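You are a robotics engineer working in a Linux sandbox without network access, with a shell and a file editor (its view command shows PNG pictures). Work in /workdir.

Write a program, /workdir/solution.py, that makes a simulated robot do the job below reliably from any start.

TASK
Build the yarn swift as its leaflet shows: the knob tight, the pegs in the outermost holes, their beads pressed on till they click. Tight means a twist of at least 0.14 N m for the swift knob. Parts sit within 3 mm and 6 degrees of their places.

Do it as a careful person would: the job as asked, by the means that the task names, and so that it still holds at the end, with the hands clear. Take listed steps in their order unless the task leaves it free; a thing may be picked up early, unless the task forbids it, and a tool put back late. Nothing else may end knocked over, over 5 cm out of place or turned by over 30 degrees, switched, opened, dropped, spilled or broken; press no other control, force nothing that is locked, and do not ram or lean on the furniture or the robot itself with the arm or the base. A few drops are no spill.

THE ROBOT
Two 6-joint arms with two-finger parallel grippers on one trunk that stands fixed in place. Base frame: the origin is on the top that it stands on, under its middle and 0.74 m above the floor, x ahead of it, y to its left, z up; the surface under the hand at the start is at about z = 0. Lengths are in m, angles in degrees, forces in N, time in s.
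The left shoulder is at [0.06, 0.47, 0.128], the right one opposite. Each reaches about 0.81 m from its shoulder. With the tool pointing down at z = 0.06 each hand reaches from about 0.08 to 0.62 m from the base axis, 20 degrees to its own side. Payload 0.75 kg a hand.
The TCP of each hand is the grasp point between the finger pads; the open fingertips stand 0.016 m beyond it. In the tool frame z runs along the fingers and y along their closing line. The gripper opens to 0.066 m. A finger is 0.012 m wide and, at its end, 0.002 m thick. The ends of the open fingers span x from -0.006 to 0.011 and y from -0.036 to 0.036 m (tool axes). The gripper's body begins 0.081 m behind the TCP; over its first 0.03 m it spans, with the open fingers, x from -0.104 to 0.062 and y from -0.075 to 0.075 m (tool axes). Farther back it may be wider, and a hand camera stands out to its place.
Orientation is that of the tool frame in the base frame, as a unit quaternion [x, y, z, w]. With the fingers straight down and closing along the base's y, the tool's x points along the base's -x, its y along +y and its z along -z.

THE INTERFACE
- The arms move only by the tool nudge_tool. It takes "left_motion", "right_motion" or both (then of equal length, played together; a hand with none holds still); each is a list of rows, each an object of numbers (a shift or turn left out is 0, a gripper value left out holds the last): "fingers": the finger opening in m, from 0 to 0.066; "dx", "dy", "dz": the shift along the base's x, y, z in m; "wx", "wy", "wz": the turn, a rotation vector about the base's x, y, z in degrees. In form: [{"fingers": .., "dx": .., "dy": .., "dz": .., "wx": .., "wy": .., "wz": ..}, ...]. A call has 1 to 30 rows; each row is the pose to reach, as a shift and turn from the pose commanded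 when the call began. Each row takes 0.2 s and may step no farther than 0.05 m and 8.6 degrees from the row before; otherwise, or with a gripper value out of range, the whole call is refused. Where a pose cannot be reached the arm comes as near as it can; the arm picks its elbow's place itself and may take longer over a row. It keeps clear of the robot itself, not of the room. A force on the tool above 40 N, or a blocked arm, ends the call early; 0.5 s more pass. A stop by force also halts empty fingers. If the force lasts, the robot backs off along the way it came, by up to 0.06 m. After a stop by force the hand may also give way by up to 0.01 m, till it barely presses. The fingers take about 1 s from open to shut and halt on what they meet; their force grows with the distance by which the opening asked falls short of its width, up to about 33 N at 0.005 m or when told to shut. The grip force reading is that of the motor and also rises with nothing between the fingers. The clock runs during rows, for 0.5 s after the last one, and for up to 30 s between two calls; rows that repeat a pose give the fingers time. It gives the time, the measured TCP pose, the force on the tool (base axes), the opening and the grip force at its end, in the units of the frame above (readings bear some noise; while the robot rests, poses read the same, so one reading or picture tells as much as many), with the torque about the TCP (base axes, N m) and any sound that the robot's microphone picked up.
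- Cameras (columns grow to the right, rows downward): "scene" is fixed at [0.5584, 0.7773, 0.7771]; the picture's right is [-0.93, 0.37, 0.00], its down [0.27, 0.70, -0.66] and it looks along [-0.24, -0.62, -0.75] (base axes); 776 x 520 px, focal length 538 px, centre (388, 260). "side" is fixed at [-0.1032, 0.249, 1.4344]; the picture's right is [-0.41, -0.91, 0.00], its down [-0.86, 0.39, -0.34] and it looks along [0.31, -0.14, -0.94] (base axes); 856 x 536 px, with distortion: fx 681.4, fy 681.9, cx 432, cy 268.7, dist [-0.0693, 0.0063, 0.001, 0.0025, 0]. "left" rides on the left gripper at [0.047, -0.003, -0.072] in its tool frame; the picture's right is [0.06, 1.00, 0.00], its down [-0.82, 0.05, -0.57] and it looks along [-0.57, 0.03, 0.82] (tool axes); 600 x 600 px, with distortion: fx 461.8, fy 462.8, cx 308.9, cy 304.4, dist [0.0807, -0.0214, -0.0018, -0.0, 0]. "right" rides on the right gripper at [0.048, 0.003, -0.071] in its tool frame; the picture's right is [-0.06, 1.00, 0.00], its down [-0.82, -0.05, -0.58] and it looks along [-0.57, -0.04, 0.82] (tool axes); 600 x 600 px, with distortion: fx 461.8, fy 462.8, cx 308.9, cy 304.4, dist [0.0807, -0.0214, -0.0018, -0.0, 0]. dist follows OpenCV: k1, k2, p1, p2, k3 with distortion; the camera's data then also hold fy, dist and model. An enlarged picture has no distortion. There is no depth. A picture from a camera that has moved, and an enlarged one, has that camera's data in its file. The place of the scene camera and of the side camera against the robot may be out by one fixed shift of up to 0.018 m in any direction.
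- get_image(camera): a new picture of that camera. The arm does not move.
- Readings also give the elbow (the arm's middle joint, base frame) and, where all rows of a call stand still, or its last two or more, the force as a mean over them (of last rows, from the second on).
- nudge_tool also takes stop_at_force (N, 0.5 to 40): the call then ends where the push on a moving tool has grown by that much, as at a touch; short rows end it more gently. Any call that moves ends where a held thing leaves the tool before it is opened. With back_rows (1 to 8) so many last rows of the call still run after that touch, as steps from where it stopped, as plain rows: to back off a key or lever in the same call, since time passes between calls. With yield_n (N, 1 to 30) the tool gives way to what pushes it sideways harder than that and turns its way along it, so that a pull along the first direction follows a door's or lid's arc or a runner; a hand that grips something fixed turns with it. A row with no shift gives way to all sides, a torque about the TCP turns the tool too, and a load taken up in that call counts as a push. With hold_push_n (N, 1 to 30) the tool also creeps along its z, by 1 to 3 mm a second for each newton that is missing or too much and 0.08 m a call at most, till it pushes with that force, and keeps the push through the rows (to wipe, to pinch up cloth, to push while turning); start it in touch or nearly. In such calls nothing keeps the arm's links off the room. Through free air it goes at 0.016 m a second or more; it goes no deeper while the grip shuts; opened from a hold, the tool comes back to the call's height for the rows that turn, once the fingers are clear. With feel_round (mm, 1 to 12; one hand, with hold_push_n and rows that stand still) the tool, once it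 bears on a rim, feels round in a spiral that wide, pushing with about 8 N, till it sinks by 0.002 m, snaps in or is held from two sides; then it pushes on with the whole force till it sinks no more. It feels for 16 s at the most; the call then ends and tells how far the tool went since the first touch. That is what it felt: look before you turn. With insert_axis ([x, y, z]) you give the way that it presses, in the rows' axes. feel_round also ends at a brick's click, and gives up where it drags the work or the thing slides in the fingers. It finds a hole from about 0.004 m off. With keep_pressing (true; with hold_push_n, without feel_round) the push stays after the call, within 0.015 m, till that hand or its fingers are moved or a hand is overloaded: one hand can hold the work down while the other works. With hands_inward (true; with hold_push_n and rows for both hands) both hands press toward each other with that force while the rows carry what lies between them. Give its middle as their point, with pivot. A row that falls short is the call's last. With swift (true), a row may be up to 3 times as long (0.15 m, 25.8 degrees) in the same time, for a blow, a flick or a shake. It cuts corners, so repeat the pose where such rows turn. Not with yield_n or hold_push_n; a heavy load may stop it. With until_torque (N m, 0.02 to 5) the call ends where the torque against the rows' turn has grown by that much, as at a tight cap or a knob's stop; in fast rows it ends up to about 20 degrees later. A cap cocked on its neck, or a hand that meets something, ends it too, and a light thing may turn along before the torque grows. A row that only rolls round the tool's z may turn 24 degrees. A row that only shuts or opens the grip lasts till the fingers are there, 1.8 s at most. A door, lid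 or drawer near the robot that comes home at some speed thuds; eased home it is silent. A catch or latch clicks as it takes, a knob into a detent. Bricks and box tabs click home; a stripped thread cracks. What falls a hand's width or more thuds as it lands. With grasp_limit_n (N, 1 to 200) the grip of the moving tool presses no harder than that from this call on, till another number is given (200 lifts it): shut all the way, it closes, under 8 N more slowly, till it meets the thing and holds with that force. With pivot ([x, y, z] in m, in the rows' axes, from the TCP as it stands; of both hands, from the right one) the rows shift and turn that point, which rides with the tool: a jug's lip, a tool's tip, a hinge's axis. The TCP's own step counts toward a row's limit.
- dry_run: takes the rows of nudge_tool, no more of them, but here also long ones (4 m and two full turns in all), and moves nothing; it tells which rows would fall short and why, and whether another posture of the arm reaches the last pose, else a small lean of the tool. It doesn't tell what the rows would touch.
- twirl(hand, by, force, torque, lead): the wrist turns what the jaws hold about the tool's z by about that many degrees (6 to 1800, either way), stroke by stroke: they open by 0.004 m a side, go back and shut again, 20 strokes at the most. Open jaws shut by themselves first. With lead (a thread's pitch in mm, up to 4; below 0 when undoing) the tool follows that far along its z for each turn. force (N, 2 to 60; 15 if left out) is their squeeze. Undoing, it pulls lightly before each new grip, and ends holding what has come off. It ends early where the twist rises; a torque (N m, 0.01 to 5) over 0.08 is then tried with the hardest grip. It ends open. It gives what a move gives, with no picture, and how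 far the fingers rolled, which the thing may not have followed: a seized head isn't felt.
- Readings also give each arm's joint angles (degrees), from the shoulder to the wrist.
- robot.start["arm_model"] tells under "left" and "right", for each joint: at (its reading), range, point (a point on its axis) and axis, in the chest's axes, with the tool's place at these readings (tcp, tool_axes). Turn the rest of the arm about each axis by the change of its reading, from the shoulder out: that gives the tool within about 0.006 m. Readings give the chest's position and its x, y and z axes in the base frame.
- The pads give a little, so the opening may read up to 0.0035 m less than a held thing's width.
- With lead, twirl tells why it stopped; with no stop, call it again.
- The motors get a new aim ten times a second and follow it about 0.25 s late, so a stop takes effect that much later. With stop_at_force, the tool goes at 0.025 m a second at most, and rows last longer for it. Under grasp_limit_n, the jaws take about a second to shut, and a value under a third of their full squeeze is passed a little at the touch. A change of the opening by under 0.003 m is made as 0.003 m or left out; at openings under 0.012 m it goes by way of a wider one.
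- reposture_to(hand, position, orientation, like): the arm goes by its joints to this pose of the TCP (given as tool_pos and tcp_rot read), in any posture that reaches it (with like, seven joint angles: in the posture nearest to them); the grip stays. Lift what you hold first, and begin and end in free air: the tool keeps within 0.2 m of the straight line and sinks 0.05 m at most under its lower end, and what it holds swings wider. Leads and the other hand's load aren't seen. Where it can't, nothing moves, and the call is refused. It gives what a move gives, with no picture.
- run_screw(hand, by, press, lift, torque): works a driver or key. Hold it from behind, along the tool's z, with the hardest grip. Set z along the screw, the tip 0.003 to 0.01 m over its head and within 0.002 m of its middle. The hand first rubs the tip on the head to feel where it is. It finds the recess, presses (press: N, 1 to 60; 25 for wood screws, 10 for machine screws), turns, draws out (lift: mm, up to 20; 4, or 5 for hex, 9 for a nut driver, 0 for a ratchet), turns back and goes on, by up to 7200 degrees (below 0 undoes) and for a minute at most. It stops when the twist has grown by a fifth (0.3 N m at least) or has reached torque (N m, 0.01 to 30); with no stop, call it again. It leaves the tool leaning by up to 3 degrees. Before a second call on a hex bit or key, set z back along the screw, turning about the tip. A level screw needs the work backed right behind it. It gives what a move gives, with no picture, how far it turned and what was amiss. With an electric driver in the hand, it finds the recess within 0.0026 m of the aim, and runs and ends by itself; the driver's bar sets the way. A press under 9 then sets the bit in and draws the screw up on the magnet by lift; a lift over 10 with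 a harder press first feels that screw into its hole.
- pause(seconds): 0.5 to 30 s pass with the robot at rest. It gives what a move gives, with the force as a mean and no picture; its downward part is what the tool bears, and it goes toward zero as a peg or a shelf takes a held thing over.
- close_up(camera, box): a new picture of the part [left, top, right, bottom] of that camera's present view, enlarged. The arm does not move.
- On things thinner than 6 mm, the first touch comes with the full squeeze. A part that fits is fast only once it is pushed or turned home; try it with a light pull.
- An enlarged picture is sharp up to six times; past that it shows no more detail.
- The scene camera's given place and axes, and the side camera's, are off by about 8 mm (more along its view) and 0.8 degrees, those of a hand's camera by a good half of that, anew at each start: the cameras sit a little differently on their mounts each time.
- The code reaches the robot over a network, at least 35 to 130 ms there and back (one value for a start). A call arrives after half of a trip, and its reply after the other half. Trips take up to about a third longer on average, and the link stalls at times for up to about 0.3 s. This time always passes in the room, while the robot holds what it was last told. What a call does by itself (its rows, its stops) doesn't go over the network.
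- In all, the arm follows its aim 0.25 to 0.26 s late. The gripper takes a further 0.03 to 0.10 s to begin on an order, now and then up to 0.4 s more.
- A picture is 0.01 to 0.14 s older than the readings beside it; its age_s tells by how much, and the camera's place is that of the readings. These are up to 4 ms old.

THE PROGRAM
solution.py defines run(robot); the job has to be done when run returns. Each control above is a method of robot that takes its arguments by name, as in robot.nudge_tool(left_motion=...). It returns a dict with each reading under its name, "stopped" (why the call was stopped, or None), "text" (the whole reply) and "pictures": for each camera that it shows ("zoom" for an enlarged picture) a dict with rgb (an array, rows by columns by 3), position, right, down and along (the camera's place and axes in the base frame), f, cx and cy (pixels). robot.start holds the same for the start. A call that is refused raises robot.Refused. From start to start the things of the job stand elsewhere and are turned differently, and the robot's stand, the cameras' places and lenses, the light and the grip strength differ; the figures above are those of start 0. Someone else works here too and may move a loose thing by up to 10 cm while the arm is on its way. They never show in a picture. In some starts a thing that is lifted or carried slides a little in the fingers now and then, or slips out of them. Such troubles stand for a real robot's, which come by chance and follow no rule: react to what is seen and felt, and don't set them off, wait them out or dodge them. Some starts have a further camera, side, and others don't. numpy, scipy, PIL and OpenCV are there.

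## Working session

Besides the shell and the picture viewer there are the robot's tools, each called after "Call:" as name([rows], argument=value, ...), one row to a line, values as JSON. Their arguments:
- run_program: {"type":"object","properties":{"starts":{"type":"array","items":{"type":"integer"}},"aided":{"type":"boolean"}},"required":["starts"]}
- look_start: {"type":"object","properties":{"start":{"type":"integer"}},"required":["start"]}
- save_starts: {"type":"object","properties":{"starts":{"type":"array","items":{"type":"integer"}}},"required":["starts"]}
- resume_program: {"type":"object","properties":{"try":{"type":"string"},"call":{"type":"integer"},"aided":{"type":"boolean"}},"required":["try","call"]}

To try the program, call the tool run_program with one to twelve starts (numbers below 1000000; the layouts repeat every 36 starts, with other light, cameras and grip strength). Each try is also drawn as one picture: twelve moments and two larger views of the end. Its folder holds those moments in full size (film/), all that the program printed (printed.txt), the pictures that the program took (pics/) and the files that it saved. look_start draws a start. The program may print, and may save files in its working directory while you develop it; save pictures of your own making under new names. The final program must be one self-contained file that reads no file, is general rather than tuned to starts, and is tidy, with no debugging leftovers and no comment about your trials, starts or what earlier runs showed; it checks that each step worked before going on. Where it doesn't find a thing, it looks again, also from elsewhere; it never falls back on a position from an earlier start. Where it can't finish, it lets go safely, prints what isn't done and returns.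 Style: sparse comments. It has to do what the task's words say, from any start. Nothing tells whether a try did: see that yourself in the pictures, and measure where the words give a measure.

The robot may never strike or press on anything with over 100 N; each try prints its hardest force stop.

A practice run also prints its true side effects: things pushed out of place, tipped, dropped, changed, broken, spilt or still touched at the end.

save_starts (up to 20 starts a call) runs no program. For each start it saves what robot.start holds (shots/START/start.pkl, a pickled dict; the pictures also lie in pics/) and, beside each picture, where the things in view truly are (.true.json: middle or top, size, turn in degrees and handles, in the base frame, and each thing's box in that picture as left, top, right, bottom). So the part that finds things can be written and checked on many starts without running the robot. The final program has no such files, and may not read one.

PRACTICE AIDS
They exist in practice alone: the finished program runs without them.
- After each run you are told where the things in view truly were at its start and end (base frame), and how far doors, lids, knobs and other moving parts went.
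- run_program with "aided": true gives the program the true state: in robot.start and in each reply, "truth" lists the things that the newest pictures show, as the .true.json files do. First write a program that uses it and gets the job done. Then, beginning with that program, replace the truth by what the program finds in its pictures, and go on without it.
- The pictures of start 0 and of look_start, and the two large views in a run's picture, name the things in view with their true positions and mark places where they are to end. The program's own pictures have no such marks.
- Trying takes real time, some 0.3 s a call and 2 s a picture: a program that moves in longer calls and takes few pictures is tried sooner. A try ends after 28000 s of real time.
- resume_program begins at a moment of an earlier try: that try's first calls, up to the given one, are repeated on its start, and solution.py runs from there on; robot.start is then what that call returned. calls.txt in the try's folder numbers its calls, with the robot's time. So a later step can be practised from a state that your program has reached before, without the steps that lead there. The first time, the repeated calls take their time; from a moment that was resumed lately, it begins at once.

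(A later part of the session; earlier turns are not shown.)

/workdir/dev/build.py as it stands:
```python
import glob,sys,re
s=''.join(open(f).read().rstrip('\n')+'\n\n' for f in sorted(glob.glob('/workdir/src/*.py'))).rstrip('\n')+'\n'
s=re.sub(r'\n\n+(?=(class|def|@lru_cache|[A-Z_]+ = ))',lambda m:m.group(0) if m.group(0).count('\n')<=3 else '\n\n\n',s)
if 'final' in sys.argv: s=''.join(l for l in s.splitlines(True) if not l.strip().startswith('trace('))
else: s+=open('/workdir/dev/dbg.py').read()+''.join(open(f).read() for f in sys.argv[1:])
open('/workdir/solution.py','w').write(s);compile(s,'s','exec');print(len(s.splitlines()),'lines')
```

```bash
cd /workdir; grep -n "DROP\|FAILED" runs/046_start73/trace.txt | cut -c1-80; awk '$1>=505 && $1<=700' runs/046_start73/trace.txt | grep -v "track\|peck\|lifted" | sed 's/F\[[^]]*\]//' | cut -c1-160 | head -64
```

```text
130:291 DROP peg at [338.7,-369.8,214.2]
132:294 445s FAILED dropped peg tb=
210:488 DROP bead at [253.0,-437.0,284.5]
212:491 739s FAILED dropped bead tb=
254:584 876s FAILED the bead would not go on tb=
297:659 978s FAILED the bead would not go on tb=
372:823 1254s FAILED the bead would not go on tb=
386:859 1306s FAILED the bead would not go on tb=
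429:952 1464s FAILED the bead would not go on tb=
506 765s found bead [253.3,-437.4,-1.8] err[-1.7,1.6,-1.8] tilt0/0.0 scores=[70.4,91.4,96.4]
508 771s confirm bead [264.8,-344.1,0.0] err[-2.2,0.9,0.0] tilt0/0.0 score=0.77 both=[0.8]
510 774s over bead [264.8,-344.1,0.0] r g48.0  cost0.3 pitch0 miss=[-0.0,0.5,-0.2]
512 775s load bead [264.2,-344.7,0.9] err[-2.8,1.3,0.9] tilt0/0.0 r g25.0  off[1.8,-0.5,18.5] met=0.77 moved=[0.8,-0.0,-0.9]
515 780s load bead [253.5,-437.2,284.4] err[-2.7,1.9,1.4] tilt1/1.1 r g25.0  off[2.6,-0.5,17.6] met=0.90 moved=[-0.6,-0.4,-0.2]
531 798s load bead [257.0,-154.8,196.9] err[-0.6,0.9,0.9] tilt2/2.2 r g25.0  off[2.0,-1.0,17.4] met=0.82 moved=[0.1,0.3,-0.0]
531 798s peg peg [258.0,-152.4,81.2] err[-0.9,2.2,-0.3] tilt2/1.9 met=0.70
532 800s aim bead [257.0,-154.8,196.9] r g25.0  miss=[0.0,-0.4,4.9] X=[258.2,-155.2,170.2]
535 803s in bead [257.0,-154.8,196.9] r g25.0  miss=[-0.3,-0.7,-6.3] x=[-5.8,-8.2]
536 803s load bead [257.5,-156.2,163.9] err[-1.2,0.8,0.9] tilt1/1.5 r g25.0  off[2.1,-0.7,17.4] met=0.73 moved=[0.5,0.1,-0.1]
536 803s down bead [257.5,-156.2,163.9] miss=[-1.2,0.7,1.8]
540 806s seated bead [257.6,-155.9,163.1] err[-1.3,1.7,0.1] tilt2/1.9 met=0.92 d=[-0.4,-0.7,1.0]
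543 810s press bead [257.8,-155.6,162.1] r g7.8  miss=[-0.1,-0.1,-0.3] heard= Fh=[-2.5, 2.6, 7.5]
544 ['run', 'push', 'press', 'click'] snap 
544 811s press bead [257.8,-155.6,162.1] r g7.9  miss=[0.8,1.3,-3.4] heard=snap Fh=[-2.1, 4.0, 8.8]
548 814s seated bead [257.9,-155.2,164.6] err[-1.1,1.5,0.6] tilt1/1.4 met=0.98 d=[-0.2,-0.7,1.4]
555 828s confirm bead [146.5,-343.2,0.0] err[-1.5,1.8,0.0] tilt0/0.0 score=0.86 both=[0.9]
557 831s over bead [146.5,-343.2,0.0] r g47.8  cost1.6 pitch0 miss=[-0.2,-0.4,0.1]
559 832s load bead [146.3,-343.9,1.0] err[-1.7,1.1,1.0] tilt0/0.0 r g24.1  off[1.4,-0.4,19.1] met=0.85 moved=[0.7,-0.2,-1.0]
562 836s load bead [255.7,-436.6,281.6] err[-2.4,1.5,0.6] tilt2/0.7 r g24.1  off[2.1,-0.6,18.1] met=0.89 moved=[-0.9,-0.8,-1.5]
565 845s load bead [269.2,11.5,294.5] err[0.2,1.1,-0.5] tilt72/70.8 r g24.1  off[1.3,-1.4,16.6] met=0.79 moved=[0.5,1.6,-0.5]
566 845s bore bead [267.2,11.4,294.7] score=0.63 way=[-0.0,1.0,-0.2]
566 845s load bead [269.2,11.9,296.0] err[0.2,1.1,-0.5] tilt72/77.8 r g24.1  off[0.3,0.2,16.0] unsure=False lean=8.08
584 876s load bead [259.0,-155.4,205.7] err[-0.7,1.4,0.7] tilt37/2.1 r g21.8  off[0.3,0.2,16.0] met=0.51 moved=[0.2,0.1,-7.8]
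584 876s peg peg [259.2,-152.7,80.4] err[-1.1,1.8,-0.1] tilt2/2.0 met=0.71
584 876s FAILED the bead would not go on tb=
595 887s load bead [257.4,-435.5,290.4] err[-2.2,1.2,0.3] tilt39/7.9 r g21.8  off[0.6,0.2,8.2] met=0.60 moved=[-0.3,-0.9,-0.0]
597 889s load bead [256.2,-437.1,292.3] err[-1.5,0.7,0.2] tilt39/8.2 r g21.8  off[0.3,-0.7,8.2] met=0.60 moved=[-0.1,-0.1,0.2]
601 901s load bead [270.4,11.1,294.5] err[1.4,2.4,-0.9] tilt76/77.6 r g21.8  off[0.2,-0.8,8.4] met=0.71 moved=[0.1,0.6,-0.6]
602 901s bore bead [268.4,11.1,294.6] score=0.08 way=[0.5,0.9,-0.2]
602 901s load bead [270.4,11.1,294.5] err[1.4,2.4,-0.9] tilt76/77.6 r g21.8  off[0.2,-0.2,7.8] unsure=True lean=8.08
606 914s load bead [99.4,-181.4,39.9] err[-0.6,1.5,0.9] tilt33/0.2 r g21.5  off[0.2,-0.2,7.8] met=0.60 moved=[0.4,-0.0,-0.2]
608 916s put bead [99.8,-180.5,9.7] r g21.5  tilt=0 cost=0.23 miss=[-0.2,-0.4,-0.2] pitch=8.08
611 919s confirm bead [91.7,-177.5,0.0] err[7.7,-2.5,0.0] tilt104/0.0 score=0.09 both=[0.1]
613 921s found bead [84.5,-172.6,0.0] err[0.5,3.4,0.0] tilt103/0.0 scores=[90.5]
615 929s confirm bead [578.6,-270.5,0.0] err[-1.4,1.5,0.0] tilt0/0.0 score=0.95 both=[1.0]
618 933s over bead [578.6,-270.5,0.0] r g48.0  cost3.2 pitch15 miss=[0.6,0.1,-0.7]
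620 934s load bead [578.3,-270.7,0.8] err[-1.7,1.3,0.8] tilt0/0.0 r g24.1  off[-0.4,-0.9,17.9] met=0.74 moved=[0.1,-0.3,-0.8]
623 940s load bead [254.3,-437.9,284.7] err[-1.7,1.6,0.2] tilt14/15.0 r g23.9  off[-0.3,-1.2,17.1] met=0.79 moved=[1.8,-0.2,-1.1]
639 959s load bead [259.9,-156.4,198.3] err[-1.3,2.2,0.3] tilt2/2.2 r g23.9  off[1.5,-1.4,15.9] met=0.78 moved=[-0.9,0.2,0.0]
639 959s peg peg [257.6,-152.6,82.1] err[-1.1,3.1,1.6] tilt2/1.8 met=0.57
641 962s aim bead [259.9,-156.4,198.3] r g23.9  miss=[-0.0,-0.0,4.7] X=[258.2,-155.3,171.1]
645 966s out bead [259.9,-156.4,198.3] r g23.9  miss=[-1.0,-0.4,-3.0] x=[-7.9,5.5]
647 967s load bead [259.3,-155.8,197.7] err[-1.6,1.9,0.7] tilt2/1.7 r g23.9  off[0.6,-1.3,16.0] met=0.82 moved=[-0.2,-0.1,-0.6]
647 967s peg peg [257.8,-152.9,81.7] err[0.3,2.9,2.1] tilt3/1.8 met=0
651 972s aim bead [259.3,-155.8,197.7] r g23.9  miss=[-0.2,-0.2,4.0] X=[258.1,-154.8,170.9]
656 977s in bead [259.3,-155.8,197.7] r g23.1  miss=[-1.2,-0.9,-5.4] x=[-7.9,5.5]
657 977s load bead [257.0,-155.7,167.5] err[-1.4,2.4,0.5] tilt11/2.7 r g23.1  off[0.4,-1.3,15.4] met=0.84 moved=[0.5,0.1,-1.9]
657 977s down bead [257.0,-155.7,167.5] miss=[0.4,-1.8,4.9]
659 978s load bead [259.0,-155.2,197.1] err[-1.8,2.5,1.1] tilt9/1.5 r g23.1  off[0.9,-1.3,13.5] met=0.84 moved=[0.1,-0.0,-0.1]
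659 978s peg peg [257.6,-153.0,82.7] err[0.4,3.1,3.2] tilt3/1.6 met=0
659 978s FAILED the bead would not go on tb=
670 991s load bead [256.9,-437.0,285.5] err[0.0,1.5,-5.9] tilt6/14.3 r g20.8  off[1.0,-1.3,13.3] met=0.52 moved=[-0.4,-0.0,-0.0]
672 993s peg peg [258.5,-152.6,84.8] err[-0.1,1.3,-1.7] tilt0/1.5 met=0.79 lean=1.58 off=[0.5,0.1,-0.4]
674 996s peg peg [409.1,-1.7,86.4] err[0.1,1.4,-0.1] tilt0/0.2 met=0.92 lean=1.38 off=[0.6,-0.4,-0.1]
676 1000s peg peg [260.1,147.3,85.6] err[1.0,2.2,-0.9] tilt0/0.2 met=0.87 lean=0.69 off=[0.5,-0.4,0.0]
678 1003s peg peg [108.5,-4.2,86.4] err[-0.5,2.7,0.9] tilt0/1.2 met=0.90 lean=1.27 off=[-0.1,-0.7,0.3]
680 1005s load bead [253.4,-436.3,293.7] err[-2.6,2.3,0.3] tilt6/14.9 r g20.8  off[0.5,-1.3,13.3] met=0.86 moved=[2.0,0.2,-6.4]
684 1016s load bead [268.8,10.6,298.1] err[0.8,1.7,-0.7] tilt74/84.6 r g20.8  off[2.5,-1.1,6.9] met=0.74 moved=[0.1,1.1,-1.3]
685 1016s bore bead [266.9,11.1,300.2] score=0.46 way=[-0.0,1.0,-0.2]
685 1016s load bead [268.1,10.4,297.0] err[0.8,1.7,-0.7] tilt74/79.1 r g20.8  off[3.7,0.7,5.8] unsure=False lean=9.74
689 1029s load bead [219.9,-300.9,41.2] err[-2.1,1.1,1.2] tilt5/0.1 r g20.8  off[3.7,0.7,5.8] met=0.86 moved=[0.4,-1.4,1.7]
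691 1032s put bead [219.2,-300.0,11.4] r g20.8  tilt=0 cost=0.21 miss=[-0.7,0.1,0.7] pitch=9.74
694 1034s confirm bead [218.3,-302.7,0.0] err[-1.7,1.3,0.0] tilt0/0.0 score=1.00 both=[1.0]
```

```bash
cd /workdir; cp -r src /tmp/src_049; python3 dev/build.py
```

```text
2481 lines
```

Call:
run_program(starts=[71,75,76,77,78,79,80,81,82,83,84,85], aided=true)

```text
start 71: the program ran to its end; ended at 1055 s after 700 calls; force stops 0; side effects: none; picture: runs/049_start71/film.png
truly, at the start (base frame, m): swift foot middle [0.291, 0.068, 0.059], turned 104.0 degrees; turned column middle [0.258, 0.227, 0.025], turned 73.0 degrees; bearing ring middle [0.322, -0.255, 0.005], turned -8.0 degrees; brass collar middle [0.253, -0.229, 0.005], turned 98.0 degrees; teal swift arm middle [0.432, 0.417, 0.008], turned -175.0 degrees; orange swift arm middle [0.43, 0.18, 0.008], turned 89.0 degrees; swift peg middle [0.419, -0.056, 0.054], turned -93.0 degrees; swift peg middle [0.416, -0.106, 0.054], turned -93.0 degrees; swift peg middle [0.413, -0.156, 0.054], turned -93.0 degrees; swift peg middle [0.41, -0.206, 0.054], turned -93.0 degrees; swift knob middle [0.127, -0.172, 0.01], turned -73.0 degrees; peg bead middle [0.121, -0.064, 0.012], turned 2.0 degrees; peg bead middle [0.418, -0.32, 0.012], turned 107.0 degrees; peg bead middle [0.334, -0.136, 0.012], turned -24.0 degrees; peg bead middle [0.485, -0.097, 0.012], turned 25.0 degrees; peg holder middle [0.415, -0.131, 0.01], turned -93.0 degrees
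truly, at the end (base frame, m): swift foot middle [0.244, 0.016, 0.059], turned 91.0 degrees; turned column middle [0.245, 0.016, 0.047], turned 46.0 degrees; bearing ring middle [0.244, 0.017, 0.077], turned -21.0 degrees; brass collar middle [0.244, 0.016, 0.102], turned -80.0 degrees; teal swift arm middle [0.245, 0.016, 0.089], turned -89.0 degrees; orange swift arm middle [0.245, 0.016, 0.089], turned 180.0 degrees; swift peg middle [0.243, 0.166, 0.131], turned 61.0 degrees; swift peg middle [0.095, 0.017, 0.131], turned 134.0 degrees; swift peg middle [0.246, -0.134, 0.131], turned -127.0 degrees; swift peg middle [0.395, 0.016, 0.13], turned 21.0 degrees; swift knob middle [0.244, 0.016, 0.117], turned -29.0 degrees; peg bead middle [0.395, 0.016, 0.179], turned -63.0 degrees; peg bead middle [0.095, 0.017, 0.179], turned 56.0 degrees; peg bead middle [0.243, 0.166, 0.179], turned 144.0 degrees; peg bead middle [0.246, -0.134, 0.179], turned -18.0 degrees; yellow round brick middle [0.216, 0.603, 0.012], turned -86.0 degrees
cpu 78 s, 700 calls, 15 mounted []

start 75: the program ran to its end; ended at 996 s after 719 calls; force stops 0; side effects: none; picture: runs/049_start75/film.png
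truly, at the start (base frame, m): swift foot middle [0.406, 0.052, 0.059], turned -163.0 degrees; turned column middle [0.263, -0.01, 0.025], turned -38.0 degrees; bearing ring middle [0.48, -0.274, 0.005], turned 49.0 degrees; brass collar middle [0.388, -0.086, 0.005], turned 141.0 degrees; teal swift arm middle [0.368, 0.174, 0.008], turned -3.0 degrees; orange swift arm middle [0.271, 0.347, 0.008], turned 1.0 degrees; swift peg middle [0.41, -0.175, 0.054], turned -90.0 degrees; swift peg middle [0.41, -0.225, 0.054], turned -90.0 degrees; swift peg middle [0.41, -0.275, 0.054], turned -90.0 degrees; swift peg middle [0.41, -0.325, 0.054], turned -90.0 degrees; swift knob middle [0.318, -0.482, 0.01], turned 179.0 degrees; peg bead middle [0.29, -0.317, 0.012], turned -125.0 degrees; peg bead middle [0.391, -0.387, 0.012], turned -29.0 degrees; peg bead middle [0.296, -0.088, 0.012], turned -75.0 degrees; peg bead middle [0.276, -0.221, 0.012], turned 133.0 degrees; black two-by-two sloped brick middle [0.348, 0.491, 0.012], turned 89.0 degrees
truly, at the end (base frame, m): swift foot middle [0.27, -0.001, 0.059], turned -121.0 degrees; turned column middle [0.27, -0.001, 0.047], turned -55.0 degrees; bearing ring middle [0.27, -0.001, 0.077], turned -156.0 degrees; brass collar middle [0.27, -0.001, 0.102], turned 33.0 degrees; teal swift arm middle [0.27, -0.001, 0.089], turned -180.0 degrees; orange swift arm middle [0.27, -0.001, 0.089], turned 90.0 degrees; swift peg middle [0.269, 0.149, 0.131], turned 55.0 degrees; swift peg middle [0.12, -0.002, 0.131], turned 135.0 degrees; swift peg middle [0.272, -0.151, 0.13], turned -126.0 degrees; swift peg middle [0.421, 0.0, 0.131], turned 25.0 degrees; swift knob middle [0.27, -0.001, 0.117], turned 34.0 degrees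; peg bead middle [0.12, -0.002, 0.179], turned 171.0 degrees; peg bead middle [0.272, -0.151, 0.179], turned -53.0 degrees; peg bead middle [0.269, 0.149, 0.179], turned 124.0 degrees; peg bead middle [0.421, 0.0, 0.179], turned -111.0 degrees; yellow round brick middle [0.216, 0.503, 0.012], turned -86.0 degrees
cpu 74 s, 719 calls, 15 mounted []

start 76: the program ran to its end; ended at 1048 s after 754 calls; force stops 0; side effects: none; picture: runs/049_start76/film.png
truly, at the start (base frame, m): swift foot middle [0.28, 0.065, 0.059], turned -57.0 degrees; turned column middle [0.415, 0.091, 0.025], turned 169.0 degrees; bearing ring middle [0.242, -0.077, 0.005], turned 45.0 degrees; brass collar middle [0.363, -0.319, 0.005], turned -57.0 degrees; teal swift arm middle [0.431, 0.447, 0.008], turned -13.0 degrees; orange swift arm middle [0.317, 0.29, 0.008], turned -5.0 degrees; swift peg middle [0.43, -0.088, 0.054], turned -90.0 degrees; swift peg middle [0.43, -0.138, 0.054], turned -90.0 degrees; swift peg middle [0.43, -0.188, 0.054], turned -90.0 degrees; swift peg middle [0.431, -0.238, 0.054], turned -90.0 degrees; swift knob middle [0.112, -0.246, 0.01], turned 151.0 degrees; peg bead middle [0.171, -0.115, 0.012], turned -12.0 degrees; peg bead middle [0.325, -0.198, 0.012], turned 122.0 degrees; peg bead middle [0.214, -0.161, 0.012], turned -14.0 degrees; peg bead middle [0.222, -0.31, 0.012], turned 40.0 degrees; peg holder middle [0.43, -0.163, 0.01], turned -90.0 degrees
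truly, at the end (base frame, m): swift foot middle [0.273, 0.012, 0.059], turned -78.0 degrees; turned column middle [0.273, 0.012, 0.047], turned 135.0 degrees; bearing ring middle [0.272, 0.013, 0.077], turned -29.0 degrees; brass collar middle [0.272, 0.012, 0.102], turned 102.0 degrees; teal swift arm middle [0.273, 0.013, 0.089], turned -180.0 degrees; orange swift arm middle [0.273, 0.012, 0.089], turned 90.0 degrees; swift peg middle [0.273, 0.162, 0.131], turned 75.0 degrees; swift peg middle [0.123, 0.012, 0.131], turned 155.0 degrees; swift peg middle [0.273, -0.138, 0.131], turned 137.0 degrees; swift peg middle [0.423, 0.013, 0.131], turned 15.0 degrees; swift knob middle [0.273, 0.012, 0.117], turned -57.0 degrees; peg bead middle [0.123, 0.012, 0.179], turned -138.0 degrees; peg bead middle [0.423, 0.013, 0.179], turned -72.0 degrees; peg bead middle [0.273, 0.162, 0.179], turned 146.0 degrees; peg bead middle [0.273, -0.138, 0.179], turned 64.0 degrees; yellow round brick middle [0.216, 0.603, 0.012], turned -86.0 degrees
cpu 79 s, 754 calls, 15 mounted ['366 the peg would not go on tb=']

start 77: the program ran to its end; ended at 945 s after 684 calls; force stops 0; side effects: none; picture: runs/049_start77/film.png
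truly, at the start (base frame, m): swift foot middle [0.345, 0.1, 0.059], turned -43.0 degrees; turned column middle [0.294, -0.071, 0.025], turned 42.0 degrees; bearing ring middle [0.156, -0.165, 0.005], turned 65.0 degrees; brass collar middle [0.342, -0.222, 0.005], turned 171.0 degrees; teal swift arm middle [0.35, 0.22, 0.008], turned 0.0 degrees; orange swift arm middle [0.286, 0.391, 0.008], turned -168.0 degrees; swift peg middle [0.406, -0.119, 0.054], turned -87.0 degrees; swift peg middle [0.409, -0.169, 0.054], turned -87.0 degrees; swift peg middle [0.411, -0.219, 0.054], turned -87.0 degrees; swift peg middle [0.414, -0.269, 0.054], turned -87.0 degrees; swift knob middle [0.176, -0.261, 0.01], turned 101.0 degrees; peg bead middle [0.183, 0.058, 0.012], turned 53.0 degrees; peg bead middle [0.337, -0.152, 0.012], turned -126.0 degrees; peg bead middle [0.387, -0.408, 0.012], turned -126.0 degrees; peg bead middle [0.358, -0.048, 0.012], turned 135.0 degrees; peg holder middle [0.41, -0.194, 0.01], turned -87.0 degrees
truly, at the end (base frame, m): swift foot middle [0.262, -0.003, 0.059], turned -48.0 degrees; turned column middle [0.262, -0.003, 0.047], turned 58.0 degrees; bearing ring middle [0.262, -0.003, 0.077], turned -9.0 degrees; brass collar middle [0.262, -0.003, 0.102], turned 64.0 degrees; teal swift arm middle [0.263, -0.003, 0.089], turned 180.0 degrees; orange swift arm middle [0.262, -0.003, 0.089], turned -90.0 degrees; swift peg middle [0.263, 0.147, 0.131], turned -42.0 degrees; swift peg middle [0.112, -0.002, 0.131], turned -18.0 degrees; swift peg middle [0.262, -0.153, 0.131], turned -135.0 degrees; swift peg middle [0.413, -0.004, 0.131], turned 15.0 degrees; swift knob middle [0.262, -0.003, 0.117], turned -106.0 degrees;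 peg bead middle [0.112, -0.002, 0.179], turned 110.0 degrees; peg bead middle [0.263, 0.147, 0.179], turned 92.0 degrees; peg bead middle [0.262, -0.153, 0.179], turned -88.0 degrees; peg bead middle [0.413, -0.004, 0.179], turned 157.0 degrees; yellow round brick middle [0.216, 0.553, 0.012], turned -86.0 degrees
cpu 78 s, 684 calls, 15 mounted []

start 78: the program ran to its end; ended at 1101 s after 761 calls; force stops 0; side effects: none; picture: runs/049_start78/film.png
truly, at the start (base frame, m): swift foot middle [0.295, -0.03, 0.059], turned -90.0 degrees; turned column middle [0.449, 0.081, 0.025], turned -58.0 degrees; bearing ring middle [0.284, -0.153, 0.005], turned 0.0 degrees; brass collar middle [0.165, 0.026, 0.005], turned -119.0 degrees; teal swift arm middle [0.423, 0.181, 0.008], turned -6.0 degrees; orange swift arm middle [0.298, 0.318, 0.008], turned -175.0 degrees; swift peg middle [0.351, -0.222, 0.054], turned -104.0 degrees; swift peg middle [0.338, -0.27, 0.054], turned -104.0 degrees; swift peg middle [0.326, -0.319, 0.054], turned -104.0 degrees; swift peg middle [0.314, -0.367, 0.054], turned -104.0 degrees; swift knob middle [0.395, -0.046, 0.01], turned 71.0 degrees; peg bead middle [0.234, 0.087, 0.012], turned 54.0 degrees; peg bead middle [0.483, -0.025, 0.012], turned -145.0 degrees; peg bead middle [0.102, -0.223, 0.012], turned 126.0 degrees; peg bead middle [0.398, -0.468, 0.012], turned -161.0 degrees; peg holder middle [0.332, -0.294, 0.01], turned -104.0 degrees
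truly, at the end (base frame, m): swift foot middle [0.296, 0.0, 0.059], turned -85.0 degrees; turned column middle [0.296, 0.0, 0.047], turned -92.0 degrees; bearing ring middle [0.296, 0.0, 0.077], turned -118.0 degrees; brass collar middle [0.296, 0.0, 0.102], turned -10.0 degrees; teal swift arm middle [0.297, 0.0, 0.089], turned 90.0 degrees; orange swift arm middle [0.297, 0.0, 0.089], turned 180.0 degrees; swift peg middle [0.297, 0.15, 0.131], turned 44.0 degrees; swift peg middle [0.147, 0.001, 0.131], turned 135.0 degrees; swift peg middle [0.296, -0.15, 0.131], turned -134.0 degrees; swift peg middle [0.447, -0.001, 0.131], turned -78.0 degrees; swift knob middle [0.296, 0.0, 0.117], turned -76.0 degrees; peg bead middle [0.147, 0.001, 0.179], turned -179.0 degrees; peg bead middle [0.297, 0.15, 0.179], turned 44.0 degrees; peg bead middle [0.447, -0.001, 0.179], turned -165.0 degrees; peg bead middle [0.296, -0.15, 0.179], turned -105.0 degrees; yellow round brick middle [0.216, 0.503, 0.012], turned -86.0 degrees
cpu 79 s, 761 calls, 15 mounted ['525 the bead would not go on tb=']

start 79: the program ran to its end; ended at 1006 s after 700 calls; force stops 0; side effects: none; picture: runs/049_start79/film.png
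truly, at the start (base frame, m): swift foot middle [0.325, -0.061, 0.059], turned -99.0 degrees; turned column middle [0.028, -0.139, 0.025], turned -72.0 degrees; bearing ring middle [0.187, -0.101, 0.005], turned 23.0 degrees; brass collar middle [0.173, -0.307, 0.005], turned -67.0 degrees; teal swift arm middle [0.335, 0.186, 0.008], turned -4.0 degrees; orange swift arm middle [0.402, 0.255, 0.008], turned -5.0 degrees; swift peg middle [0.429, -0.191, 0.054], turned -104.0 degrees; swift peg middle [0.417, -0.24, 0.054], turned -104.0 degrees; swift peg middle [0.405, -0.288, 0.054], turned -104.0 degrees; swift peg middle [0.393, -0.337, 0.054], turned -104.0 degrees; swift knob middle [0.323, -0.204, 0.01], turned 0.0 degrees; peg bead middle [0.289, 0.112, 0.012], turned -45.0 degrees; peg bead middle [0.37, 0.123, 0.012], turned -163.0 degrees; peg bead middle [0.224, -0.422, 0.012], turned 111.0 degrees; peg bead middle [0.275, -0.436, 0.012], turned -75.0 degrees; white two-by-two brick middle [0.416, 0.455, 0.012], turned 87.0 degrees
truly, at the end (base frame, m): swift foot middle [0.285, -0.006, 0.059], turned -91.0 degrees; turned column middle [0.285, -0.006, 0.047], turned -86.0 degrees; bearing ring middle [0.285, -0.006, 0.077], turned -40.0 degrees; brass collar middle [0.285, -0.006, 0.102], turned -78.0 degrees; teal swift arm middle [0.286, -0.006, 0.089], turned 0.0 degrees; orange swift arm middle [0.285, -0.006, 0.089], turned -90.0 degrees; swift peg middle [0.436, -0.007, 0.131], turned -44.0 degrees; swift peg middle [0.287, 0.144, 0.131], turned -35.0 degrees; swift peg middle [0.136, -0.005, 0.131], turned 140.0 degrees; swift peg middle [0.284, -0.156, 0.131], turned -76.0 degrees; swift knob middle [0.285, -0.006, 0.117], turned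 158.0 degrees; peg bead middle [0.287, 0.144, 0.179], turned -49.0 degrees; peg bead middle [0.436, -0.007, 0.179], turned 143.0 degrees; peg bead middle [0.136, -0.005, 0.179], turned 66.0 degrees; peg bead middle [0.284, -0.156, 0.179], turned -6.0 degrees; yellow round brick middle [0.216, 0.503, 0.012], turned -86.0 degrees
cpu 73 s, 700 calls, 15 mounted ['199 the right arm was stopped: stopped in row 5 ']

start 80: the program ran to its end; ended at 965 s after 686 calls; force stops 0; side effects: none; picture: runs/049_start80/film.png
truly, at the start (base frame, m): swift foot middle [0.327, -0.065, 0.059], turned -89.0 degrees; turned column middle [0.449, 0.004, 0.025], turned 143.0 degrees; bearing ring middle [0.231, -0.374, 0.005], turned -33.0 degrees; brass collar middle [0.282, -0.275, 0.005], turned -171.0 degrees; teal swift arm middle [0.245, 0.124, 0.008], turned -173.0 degrees; orange swift arm middle [0.238, 0.332, 0.008], turned -166.0 degrees; swift peg middle [0.386, -0.182, 0.054], turned -74.0 degrees; swift peg middle [0.4, -0.23, 0.054], turned -74.0 degrees; swift peg middle [0.413, -0.278, 0.054], turned -74.0 degrees; swift peg middle [0.427, -0.326, 0.054], turned -74.0 degrees; swift knob middle [0.31, -0.377, 0.01], turned -12.0 degrees; peg bead middle [0.373, 0.038, 0.012], turned 123.0 degrees; peg bead middle [0.084, -0.136, 0.012], turned -149.0 degrees; peg bead middle [0.189, 0.055, 0.012], turned -92.0 degrees; peg bead middle [0.206, -0.22, 0.012], turned 45.0 degrees; black two-by-two sloped brick middle [0.348, 0.491, 0.012], turned 89.0 degrees
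truly, at the end (base frame, m): swift foot middle [0.279, -0.005, 0.059], turned -75.0 degrees; turned column middle [0.279, -0.005, 0.047], turned 124.0 degrees; bearing ring middle [0.278, -0.005, 0.077], turned -22.0 degrees; brass collar middle [0.279, -0.005, 0.102], turned -71.0 degrees; teal swift arm middle [0.279, -0.005, 0.089], turned -90.0 degrees; orange swift arm middle [0.279, -0.005, 0.089], turned 180.0 degrees; swift peg middle [0.429, -0.005, 0.13], turned -74.0 degrees; swift peg middle [0.28, 0.145, 0.131], turned 42.0 degrees; swift peg middle [0.129, -0.004, 0.131], turned 135.0 degrees; swift peg middle [0.278, -0.155, 0.131], turned -45.0 degrees; swift knob middle [0.279, -0.005, 0.117], turned -146.0 degrees; peg bead middle [0.28, 0.145, 0.179], turned 96.0 degrees; peg bead middle [0.429, -0.005, 0.179], turned -34.0 degrees; peg bead middle [0.129, -0.004, 0.179], turned 19.0 degrees; peg bead middle [0.278, -0.155, 0.179], turned 27.0 degrees; yellow round brick middle [0.216, 0.503, 0.012], turned -86.0 degrees
cpu 72 s, 686 calls, 15 mounted []

start 81: the program ran to its end; ended at 1044 s after 711 calls; force stops 0; side effects: none; picture: runs/049_start81/film.png
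truly, at the start (base frame, m): swift foot middle [0.299, 0.041, 0.059], turned -90.0 degrees; turned column middle [0.056, -0.277, 0.025], turned -41.0 degrees; bearing ring middle [0.105, -0.027, 0.005], turned -81.0 degrees; brass collar middle [0.493, -0.245, 0.005], turned 102.0 degrees; teal swift arm middle [0.275, 0.26, 0.008], turned 167.0 degrees; orange swift arm middle [0.359, 0.433, 0.008], turned 160.0 degrees; swift peg middle [0.376, -0.071, 0.054], turned -82.0 degrees; swift peg middle [0.383, -0.121, 0.054], turned -82.0 degrees; swift peg middle [0.391, -0.17, 0.054], turned -82.0 degrees; swift peg middle [0.398, -0.22, 0.054], turned -82.0 degrees; swift knob middle [0.35, -0.355, 0.01], turned -2.0 degrees; peg bead middle [0.274, -0.231, 0.012], turned 23.0 degrees; peg bead middle [0.298, 0.161, 0.012], turned 135.0 degrees; peg bead middle [0.164, 0.045, 0.012], turned -4.0 degrees; peg bead middle [0.373, 0.151, 0.012], turned 31.0 degrees; peg holder middle [0.387, -0.145, 0.01], turned -82.0 degrees
truly, at the end (base frame, m): swift foot middle [0.203, 0.031, 0.059], turned -74.0 degrees; turned column middle [0.203, 0.031, 0.047], turned -42.0 degrees; bearing ring middle [0.203, 0.03, 0.077], turned -153.0 degrees; brass collar middle [0.203, 0.03, 0.102], turned 124.0 degrees; teal swift arm middle [0.204, 0.031, 0.089], turned 90.0 degrees; orange swift arm middle [0.203, 0.03, 0.089], turned 0.0 degrees; swift peg middle [0.203, -0.119, 0.131], turned -135.0 degrees; swift peg middle [0.353, 0.03, 0.131], turned -50.0 degrees; swift peg middle [0.204, 0.181, 0.131], turned 48.0 degrees; swift peg middle [0.054, 0.031, 0.131], turned -161.0 degrees; swift knob middle [0.203, 0.031, 0.117], turned -163.0 degrees; peg bead middle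 [0.054, 0.031, 0.179], turned -53.0 degrees; peg bead middle [0.203, -0.119, 0.179], turned -41.0 degrees; peg bead middle [0.353, 0.03, 0.179], turned -6.0 degrees; peg bead middle [0.204, 0.181, 0.179], turned 16.0 degrees; yellow round brick middle [0.216, 0.603, 0.012], turned -86.0 degrees
cpu 74 s, 711 calls, 15 mounted []

start 82: the program ran to its end; ended at 1035 s after 742 calls; force stops 0; side effects: none; picture: runs/049_start82/film.png
truly, at the start (base frame, m): swift foot middle [0.252, 0.116, 0.059], turned 63.0 degrees; turned column middle [0.243, -0.016, 0.025], turned 38.0 degrees; bearing ring middle [0.282, -0.259, 0.005], turned 175.0 degrees; brass collar middle [0.146, -0.203, 0.005], turned -26.0 degrees; teal swift arm middle [0.261, 0.268, 0.008], turned 5.0 degrees; orange swift arm middle [0.448, 0.417, 0.008], turned 20.0 degrees; swift peg middle [0.464, 0.027, 0.054], turned -86.0 degrees; swift peg middle [0.467, -0.022, 0.054], turned -86.0 degrees; swift peg middle [0.47, -0.072, 0.054], turned -86.0 degrees; swift peg middle [0.474, -0.122, 0.054], turned -86.0 degrees; swift knob middle [0.25, -0.111, 0.01], turned -84.0 degrees; peg bead middle [0.388, 0.159, 0.012], turned 100.0 degrees; peg bead middle [0.382, -0.089, 0.012], turned 105.0 degrees; peg bead middle [0.17, -0.364, 0.012], turned 113.0 degrees; peg bead middle [0.374, -0.227, 0.012], turned 155.0 degrees; peg holder middle [0.469, -0.047, 0.01], turned -86.0 degrees
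truly, at the end (base frame, m): swift foot middle [0.252, 0.016, 0.059], turned 49.0 degrees; turned column middle [0.252, 0.017, 0.047], turned 50.0 degrees; bearing ring middle [0.252, 0.017, 0.077], turned 132.0 degrees; brass collar middle [0.252, 0.017, 0.102], turned -139.0 degrees; teal swift arm middle [0.251, 0.017, 0.089], turned -179.0 degrees; orange swift arm middle [0.251, 0.017, 0.089], turned 90.0 degrees; swift peg middle [0.252, -0.133, 0.131], turned 114.0 degrees; swift peg middle [0.251, 0.167, 0.131], turned 46.0 degrees; swift peg middle [0.101, 0.015, 0.131], turned 135.0 degrees; swift peg middle [0.401, 0.018, 0.131], turned -14.0 degrees; swift knob middle [0.252, 0.016, 0.117], turned 80.0 degrees; peg bead middle [0.101, 0.015, 0.179], turned -179.0 degrees; peg bead middle [0.251, 0.167, 0.179], turned -92.0 degrees; peg bead middle [0.252, -0.133, 0.179], turned 119.0 degrees; peg bead middle [0.401, 0.018, 0.179], turned -97.0 degrees; yellow round brick middle [0.216, 0.603, 0.012], turned -86.0 degrees
cpu 73 s, 742 calls, 15 mounted ['329 the knob is not tight tb=']

start 83: the program ran to its end; ended at 1092 s after 734 calls; force stops 0; side effects: none; picture: runs/049_start83/film.png
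truly, at the start (base frame, m): swift foot middle [0.323, 0.058, 0.059], turned -10.0 degrees; turned column middle [0.137, 0.141, 0.025], turned 68.0 degrees; bearing ring middle [0.163, -0.161, 0.005], turned 78.0 degrees; brass collar middle [0.194, -0.015, 0.005], turned -41.0 degrees; teal swift arm middle [0.157, 0.282, 0.008], turned 173.0 degrees; orange swift arm middle [0.543, 0.336, 0.008], turned 2.0 degrees; swift peg middle [0.436, -0.1, 0.054], turned -94.0 degrees; swift peg middle [0.432, -0.15, 0.054], turned -94.0 degrees; swift peg middle [0.428, -0.2, 0.054], turned -94.0 degrees; swift peg middle [0.424, -0.25, 0.054], turned -94.0 degrees; swift knob middle [0.047, -0.199, 0.01], turned -36.0 degrees; peg bead middle [0.328, -0.143, 0.012], turned -12.0 degrees; peg bead middle [0.34, 0.17, 0.012], turned -67.0 degrees; peg bead middle [0.212, 0.124, 0.012], turned -52.0 degrees; peg bead middle [0.324, -0.312, 0.012], turned -19.0 degrees; peg holder middle [0.43, -0.175, 0.01], turned -94.0 degrees
truly, at the end (base frame, m): swift foot middle [0.283, 0.007, 0.059], turned -33.0 degrees; turned column middle [0.283, 0.007, 0.047], turned 43.0 degrees; bearing ring middle [0.283, 0.007, 0.077], turned 26.0 degrees; brass collar middle [0.283, 0.007, 0.102], turned 148.0 degrees; teal swift arm middle [0.283, 0.007, 0.089], turned 0.0 degrees; orange swift arm middle [0.283, 0.007, 0.089], turned 90.0 degrees; swift peg middle [0.283, 0.157, 0.131], turned 156.0 degrees; swift peg middle [0.133, 0.007, 0.131], turned 135.0 degrees; swift peg middle [0.284, -0.143, 0.131], turned -140.0 degrees; swift peg middle [0.433, 0.007, 0.131], turned 2.0 degrees; swift knob middle [0.283, 0.007, 0.117], turned 77.0 degrees; peg bead middle [0.433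, 0.007, 0.179], turned -179.0 degrees; peg bead middle [0.133, 0.007, 0.179], turned 16.0 degrees; peg bead middle [0.283, 0.157, 0.179], turned 122.0 degrees; peg bead middle [0.284, -0.143, 0.179], turned 2.0 degrees; yellow round brick middle [0.216, 0.603, 0.012], turned -86.0 degrees
cpu 80 s, 734 calls, 15 mounted []

start 84: the program ran to its end; ended at 1190 s after 820 calls; force stops 0; side effects: none; picture: runs/049_start84/film.png
truly, at the start (base frame, m): swift foot middle [0.325, 0.065, 0.059], turned -101.0 degrees; turned column middle [0.19, 0.205, 0.025], turned -30.0 degrees; bearing ring middle [0.224, -0.051, 0.005], turned 171.0 degrees; brass collar middle [0.276, -0.197, 0.005], turned 73.0 degrees; teal swift arm middle [0.498, 0.274, 0.008], turned -19.0 degrees; orange swift arm middle [0.354, 0.44, 0.008], turned -8.0 degrees; swift peg middle [0.373, -0.103, 0.054], turned -72.0 degrees; swift peg middle [0.389, -0.15, 0.054], turned -72.0 degrees; swift peg middle [0.404, -0.198, 0.054], turned -72.0 degrees; swift peg middle [0.42, -0.245, 0.054], turned -72.0 degrees; swift knob middle [0.217, -0.3, 0.01], turned 36.0 degrees; peg bead middle [0.168, 0.083, 0.012], turned 119.0 degrees; peg bead middle [0.46, 0.142, 0.012], turned -174.0 degrees; peg bead middle [0.276, -0.262, 0.012], turned 86.0 degrees; peg bead middle [0.105, -0.267, 0.012], turned 25.0 degrees; peg holder middle [0.397, -0.174, 0.01], turned -72.0 degrees
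truly, at the end (base frame, m): swift foot middle [0.235, 0.024, 0.059], turned -50.0 degrees; turned column middle [0.235, 0.024, 0.047], turned -38.0 degrees; bearing ring middle [0.235, 0.024, 0.077], turned 110.0 degrees; brass collar middle [0.235, 0.024, 0.102], turned -177.0 degrees; teal swift arm middle [0.235, 0.024, 0.089], turned 89.0 degrees; orange swift arm middle [0.235, 0.024, 0.089], turned -2.0 degrees; swift peg middle [0.232, -0.126, 0.131], turned -42.0 degrees; swift peg middle [0.238, 0.174, 0.131], turned 135.0 degrees; swift peg middle [0.085, 0.028, 0.131], turned -104.0 degrees; swift peg middle [0.385, 0.02, 0.131], turned 13.0 degrees; swift knob middle [0.235, 0.024, 0.117], turned -137.0 degrees; peg bead middle [0.238, 0.174, 0.179], turned 105.0 degrees; peg bead middle [0.385, 0.02, 0.179], turned 101.0 degrees; peg bead middle [0.085, 0.028, 0.179], turned -5.0 degrees; peg bead middle [0.232, -0.126, 0.179], turned 5.0 degrees; yellow round brick middle [0.216, 0.603, 0.012], turned -86.0 degrees
cpu 102 s, 820 calls, 15 mounted ['212 the hand does not get down to the collar tb=', '230 the hand does not get down to the collar tb=', '248 the hand does not get down to the collar tb=', '266 the hand does not get down to the collar tb=', '284 the hand does not get down to the collar tb=', '302 the hand does not get down to the collar tb=']

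start 85: the program ran to its end; ended at 1019 s after 743 calls; force stops 0; side effects: none; picture: runs/049_start85/film.png
truly, at the start (base frame, m): swift foot middle [0.274, -0.023, 0.059], turned -89.0 degrees; turned column middle [0.089, -0.245, 0.025], turned -19.0 degrees; bearing ring middle [0.391, 0.038, 0.005], turned -66.0 degrees; brass collar middle [0.273, -0.123, 0.005], turned -90.0 degrees; teal swift arm middle [0.213, 0.168, 0.008], turned 26.0 degrees; orange swift arm middle [0.3, 0.297, 0.008], turned -178.0 degrees; swift peg middle [0.417, -0.189, 0.054], turned -130.0 degrees; swift peg middle [0.385, -0.227, 0.054], turned -130.0 degrees; swift peg middle [0.353, -0.266, 0.054], turned -130.0 degrees; swift peg middle [0.321, -0.304, 0.054], turned -130.0 degrees; swift knob middle [0.401, -0.469, 0.01], turned 2.0 degrees; peg bead middle [0.201, -0.343, 0.012], turned -175.0 degrees; peg bead middle [0.143, -0.161, 0.012], turned 60.0 degrees; peg bead middle [0.214, -0.194, 0.012], turned -119.0 degrees; peg bead middle [0.55, -0.348, 0.012], turned 122.0 degrees; black two-by-two sloped brick middle [0.348, 0.491, 0.012], turned 89.0 degrees
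truly, at the end (base frame, m): swift foot middle [0.27, -0.005, 0.059], turned -93.0 degrees; turned column middle [0.27, -0.005, 0.047], turned -38.0 degrees; bearing ring middle [0.27, -0.004, 0.077], turned 159.0 degrees; brass collar middle [0.27, -0.005, 0.102], turned 102.0 degrees; teal swift arm middle [0.27, -0.004, 0.089], turned 180.0 degrees; orange swift arm middle [0.27, -0.005, 0.089], turned -91.0 degrees; swift peg middle [0.272, 0.146, 0.131], turned 44.0 degrees; swift peg middle [0.12, -0.003, 0.131], turned 135.0 degrees; swift peg middle [0.269, -0.154, 0.13], turned -136.0 degrees; swift peg middle [0.42, -0.005, 0.131], turned -34.0 degrees; swift knob middle [0.27, -0.005, 0.117], turned -150.0 degrees; peg bead middle [0.12, -0.003, 0.179], turned 90.0 degrees; peg bead middle [0.272, 0.146, 0.179], turned -124.0 degrees; peg bead middle [0.42, -0.005, 0.179], turned -19.0 degrees; peg bead middle [0.269, -0.154, 0.179], turned 162.0 degrees; yellow round brick middle [0.216, 0.503, 0.012], turned -86.0 degrees
cpu 76 s, 743 calls, 15 mounted ['277 the knob is not tight tb=', '491 the bead would not go on tb=']
```

```bash
cd /workdir; awk '$1>=196 && $1<=325' runs/049_start84/trace.txt | grep -v "track" | cut -c1-170 | head -30; echo; grep -B5 -A3 "FAILED" runs/049_start79/trace.txt | cut -c1-220; cd dev; python3 rs.py s600 049:84 205 225 313
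```

```text
196 288s aim orange arm [227.2,25.7,137.0] l g27.6 F[0.4,-2.5,0.8] miss=[0.4,-0.1,2.6] X=[226.7,26.1,109.7]
197 290s in orange arm [227.2,25.7,137.0] l g27.6 F[-0.9,2.4,0.2] miss=[-0.3,0.7,-4.1] x=[3.3,9.4]
198 291s lower orange arm [227.2,25.7,137.0] l g27.6 F[4.1,-9.7,0.1] miss=[-0.4,0.5,-1.3]
199 291s load orange arm [226.3,26.5,90.5] err[-1.7,2.5,-0.5] tilt0/0.2 l g27.6 F[4.1,-9.7,0.1] off[0.7,0.1,21.7] met=0.87 moved=[-0.0,0.1,-0.2]
199 291s down orange arm [226.3,26.5,90.5] miss=[-0.2,-0.5,-1.0]
203 295s seated orange arm [226.8,26.9,81.4] err[-1.3,2.9,0.4] tilt0/0.5 met=0.98 d=[0.2,0.6,0.4]
206 303s confirm collar [276.0,-193.5,0.0] err[-0.0,3.5,-0.5] tilt0/0.0 score=0.82 both=[0.8]
212 309s over collar [276.0,-193.5,0.0] r g45.1 F[-1.6,-0.6,1.8] cost0.6 pitch0 miss=[4.9,6.3,18.6]
212 309s FAILED the hand does not get down to the collar tb=
224 328s confirm collar [276.0,-193.4,0.0] err[0.0,3.6,-0.5] tilt0/0.0 score=0.74 both=[0.7]
230 335s over collar [276.0,-193.4,0.0] r g46.5 F[1.5,0.2,-3.4] cost0.6 pitch0 miss=[1.0,1.7,8.2]
230 335s FAILED the hand does not get down to the collar tb=
242 353s confirm collar [275.9,-193.7,0.0] err[-0.1,3.3,-0.5] tilt0/0.0 score=0.84 both=[0.8]
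248 360s over collar [275.9,-193.7,0.0] r g46.5 F[-2.3,-3.4,-0.3] cost0.6 pitch0 miss=[4.3,3.7,7.4]
248 360s FAILED the hand does not get down to the collar tb=
260 378s confirm collar [275.8,-192.9,0.0] err[-0.2,4.1,-0.5] tilt0/0.0 score=0.82 both=[0.8]
266 385s over collar [275.8,-192.9,0.0] r g46.5 F[-1.4,-1.5,0.5] cost0.6 pitch0 miss=[4.6,3.7,6.4]
266 385s FAILED the hand does not get down to the collar tb=
278 404s confirm collar [275.9,-193.8,0.0] err[-0.1,3.2,-0.5] tilt0/0.0 score=0.79 both=[0.8]
284 410s over collar [275.9,-193.8,0.0] r g46.5 F[1.7,1.9,-3.7] cost0.6 pitch0 miss=[3.3,3.3,7.1]
284 410s FAILED the hand does not get down to the collar tb=
296 429s confirm collar [276.2,-193.5,0.0] err[0.2,3.5,-0.5] tilt0/0.0 score=0.83 both=[0.8]
302 436s over collar [276.2,-193.5,0.0] r g46.5 F[1.8,0.6,-1.3] cost0.6 pitch0 miss=[4.6,3.6,7.7]
302 436s FAILED the hand does not get down to the collar tb=
314 454s confirm collar [276.1,-193.6,0.0] err[0.1,3.4,-0.5] tilt0/0.0 score=0.80 both=[0.8]
317 458s over collar [276.1,-193.6,0.0] r g46.5 F[0.1,-0.4,-0.7] cost0.6 pitch0 miss=[-0.3,-0.3,-0.4]
319 459s load collar [275.3,-194.2,0.6] err[0.3,2.8,0.1] tilt0/0.0 r g22.7 F[-1.7,-2.9,0.1] off[1.9,-0.1,17.2] met=0.67 moved=[0.7,0.7,-0.6]
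322 464s load collar [226.4,28.2,137.5] err[-1.6,3.2,1.0] tilt0/0.3 r g22.7 F[6.7,16.6,4.0] off[2.6,0.6,16.7] met=0.65 moved=[-0.2,0.0,-0.2]

190 272s seated orange arm [283.5,1.1,81.1] err[-2.5,1.2,0.1] tilt0/0.3 met=0.98 d=[0.1,0.1,0.1]
193 279s confirm collar [171.1,-305.6,0.0] err[-1.9,1.4,-0.5] tilt0/0.0 score=0.78 both=[0.8]
195 282s over collar [171.1,-305.6,0.0] r g45.8 F[-1.6,-1.9,2.7] cost0.6 pitch0 miss=[0.6,-0.3,0.1]
197 283s load collar [171.9,-306.2,0.7] err[-2.1,0.8,0.2] tilt0/0.0 r g22.6 F[-0.9,0.7,2.9] off[2.1,1.2,17.3] met=0.64 moved=[0.1,-1.0,-0.6]
199 ['run', 'follow', 'drive', 'travel']  stopped in row 5 (right hand): the held thing left the tool; the commanded pose is now the measured 
199 287s FAILED the right arm was stopped: stopped in row 5 (right hand): the held thing left the tool; the commanded pose is now the measured one tb=
210 300s track foot [283.1,1.1,0.0] err[-2.9,1.1,0.0] tilt0/0.0 yaw153.9 tilt0.7 (-26,0) met=0.92 drift=[-0.3,0.8,0.0]
218 320s found collar [258.6,-415.9,-1.6] err[-2.4,1.1,-2.1] tilt180/0.0 scores=[67.0,65.9,63.8,72.4,69.5,67.6,69.3,65.3,64.8,72.4,25.9,65.8,11.4,75.3,71.7]
220 326s confirm collar [259.7,-416.4,-1.6] err[-1.3,0.6,-2.1] tilt180/0.0 score=0.49 both=[0.5]
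```

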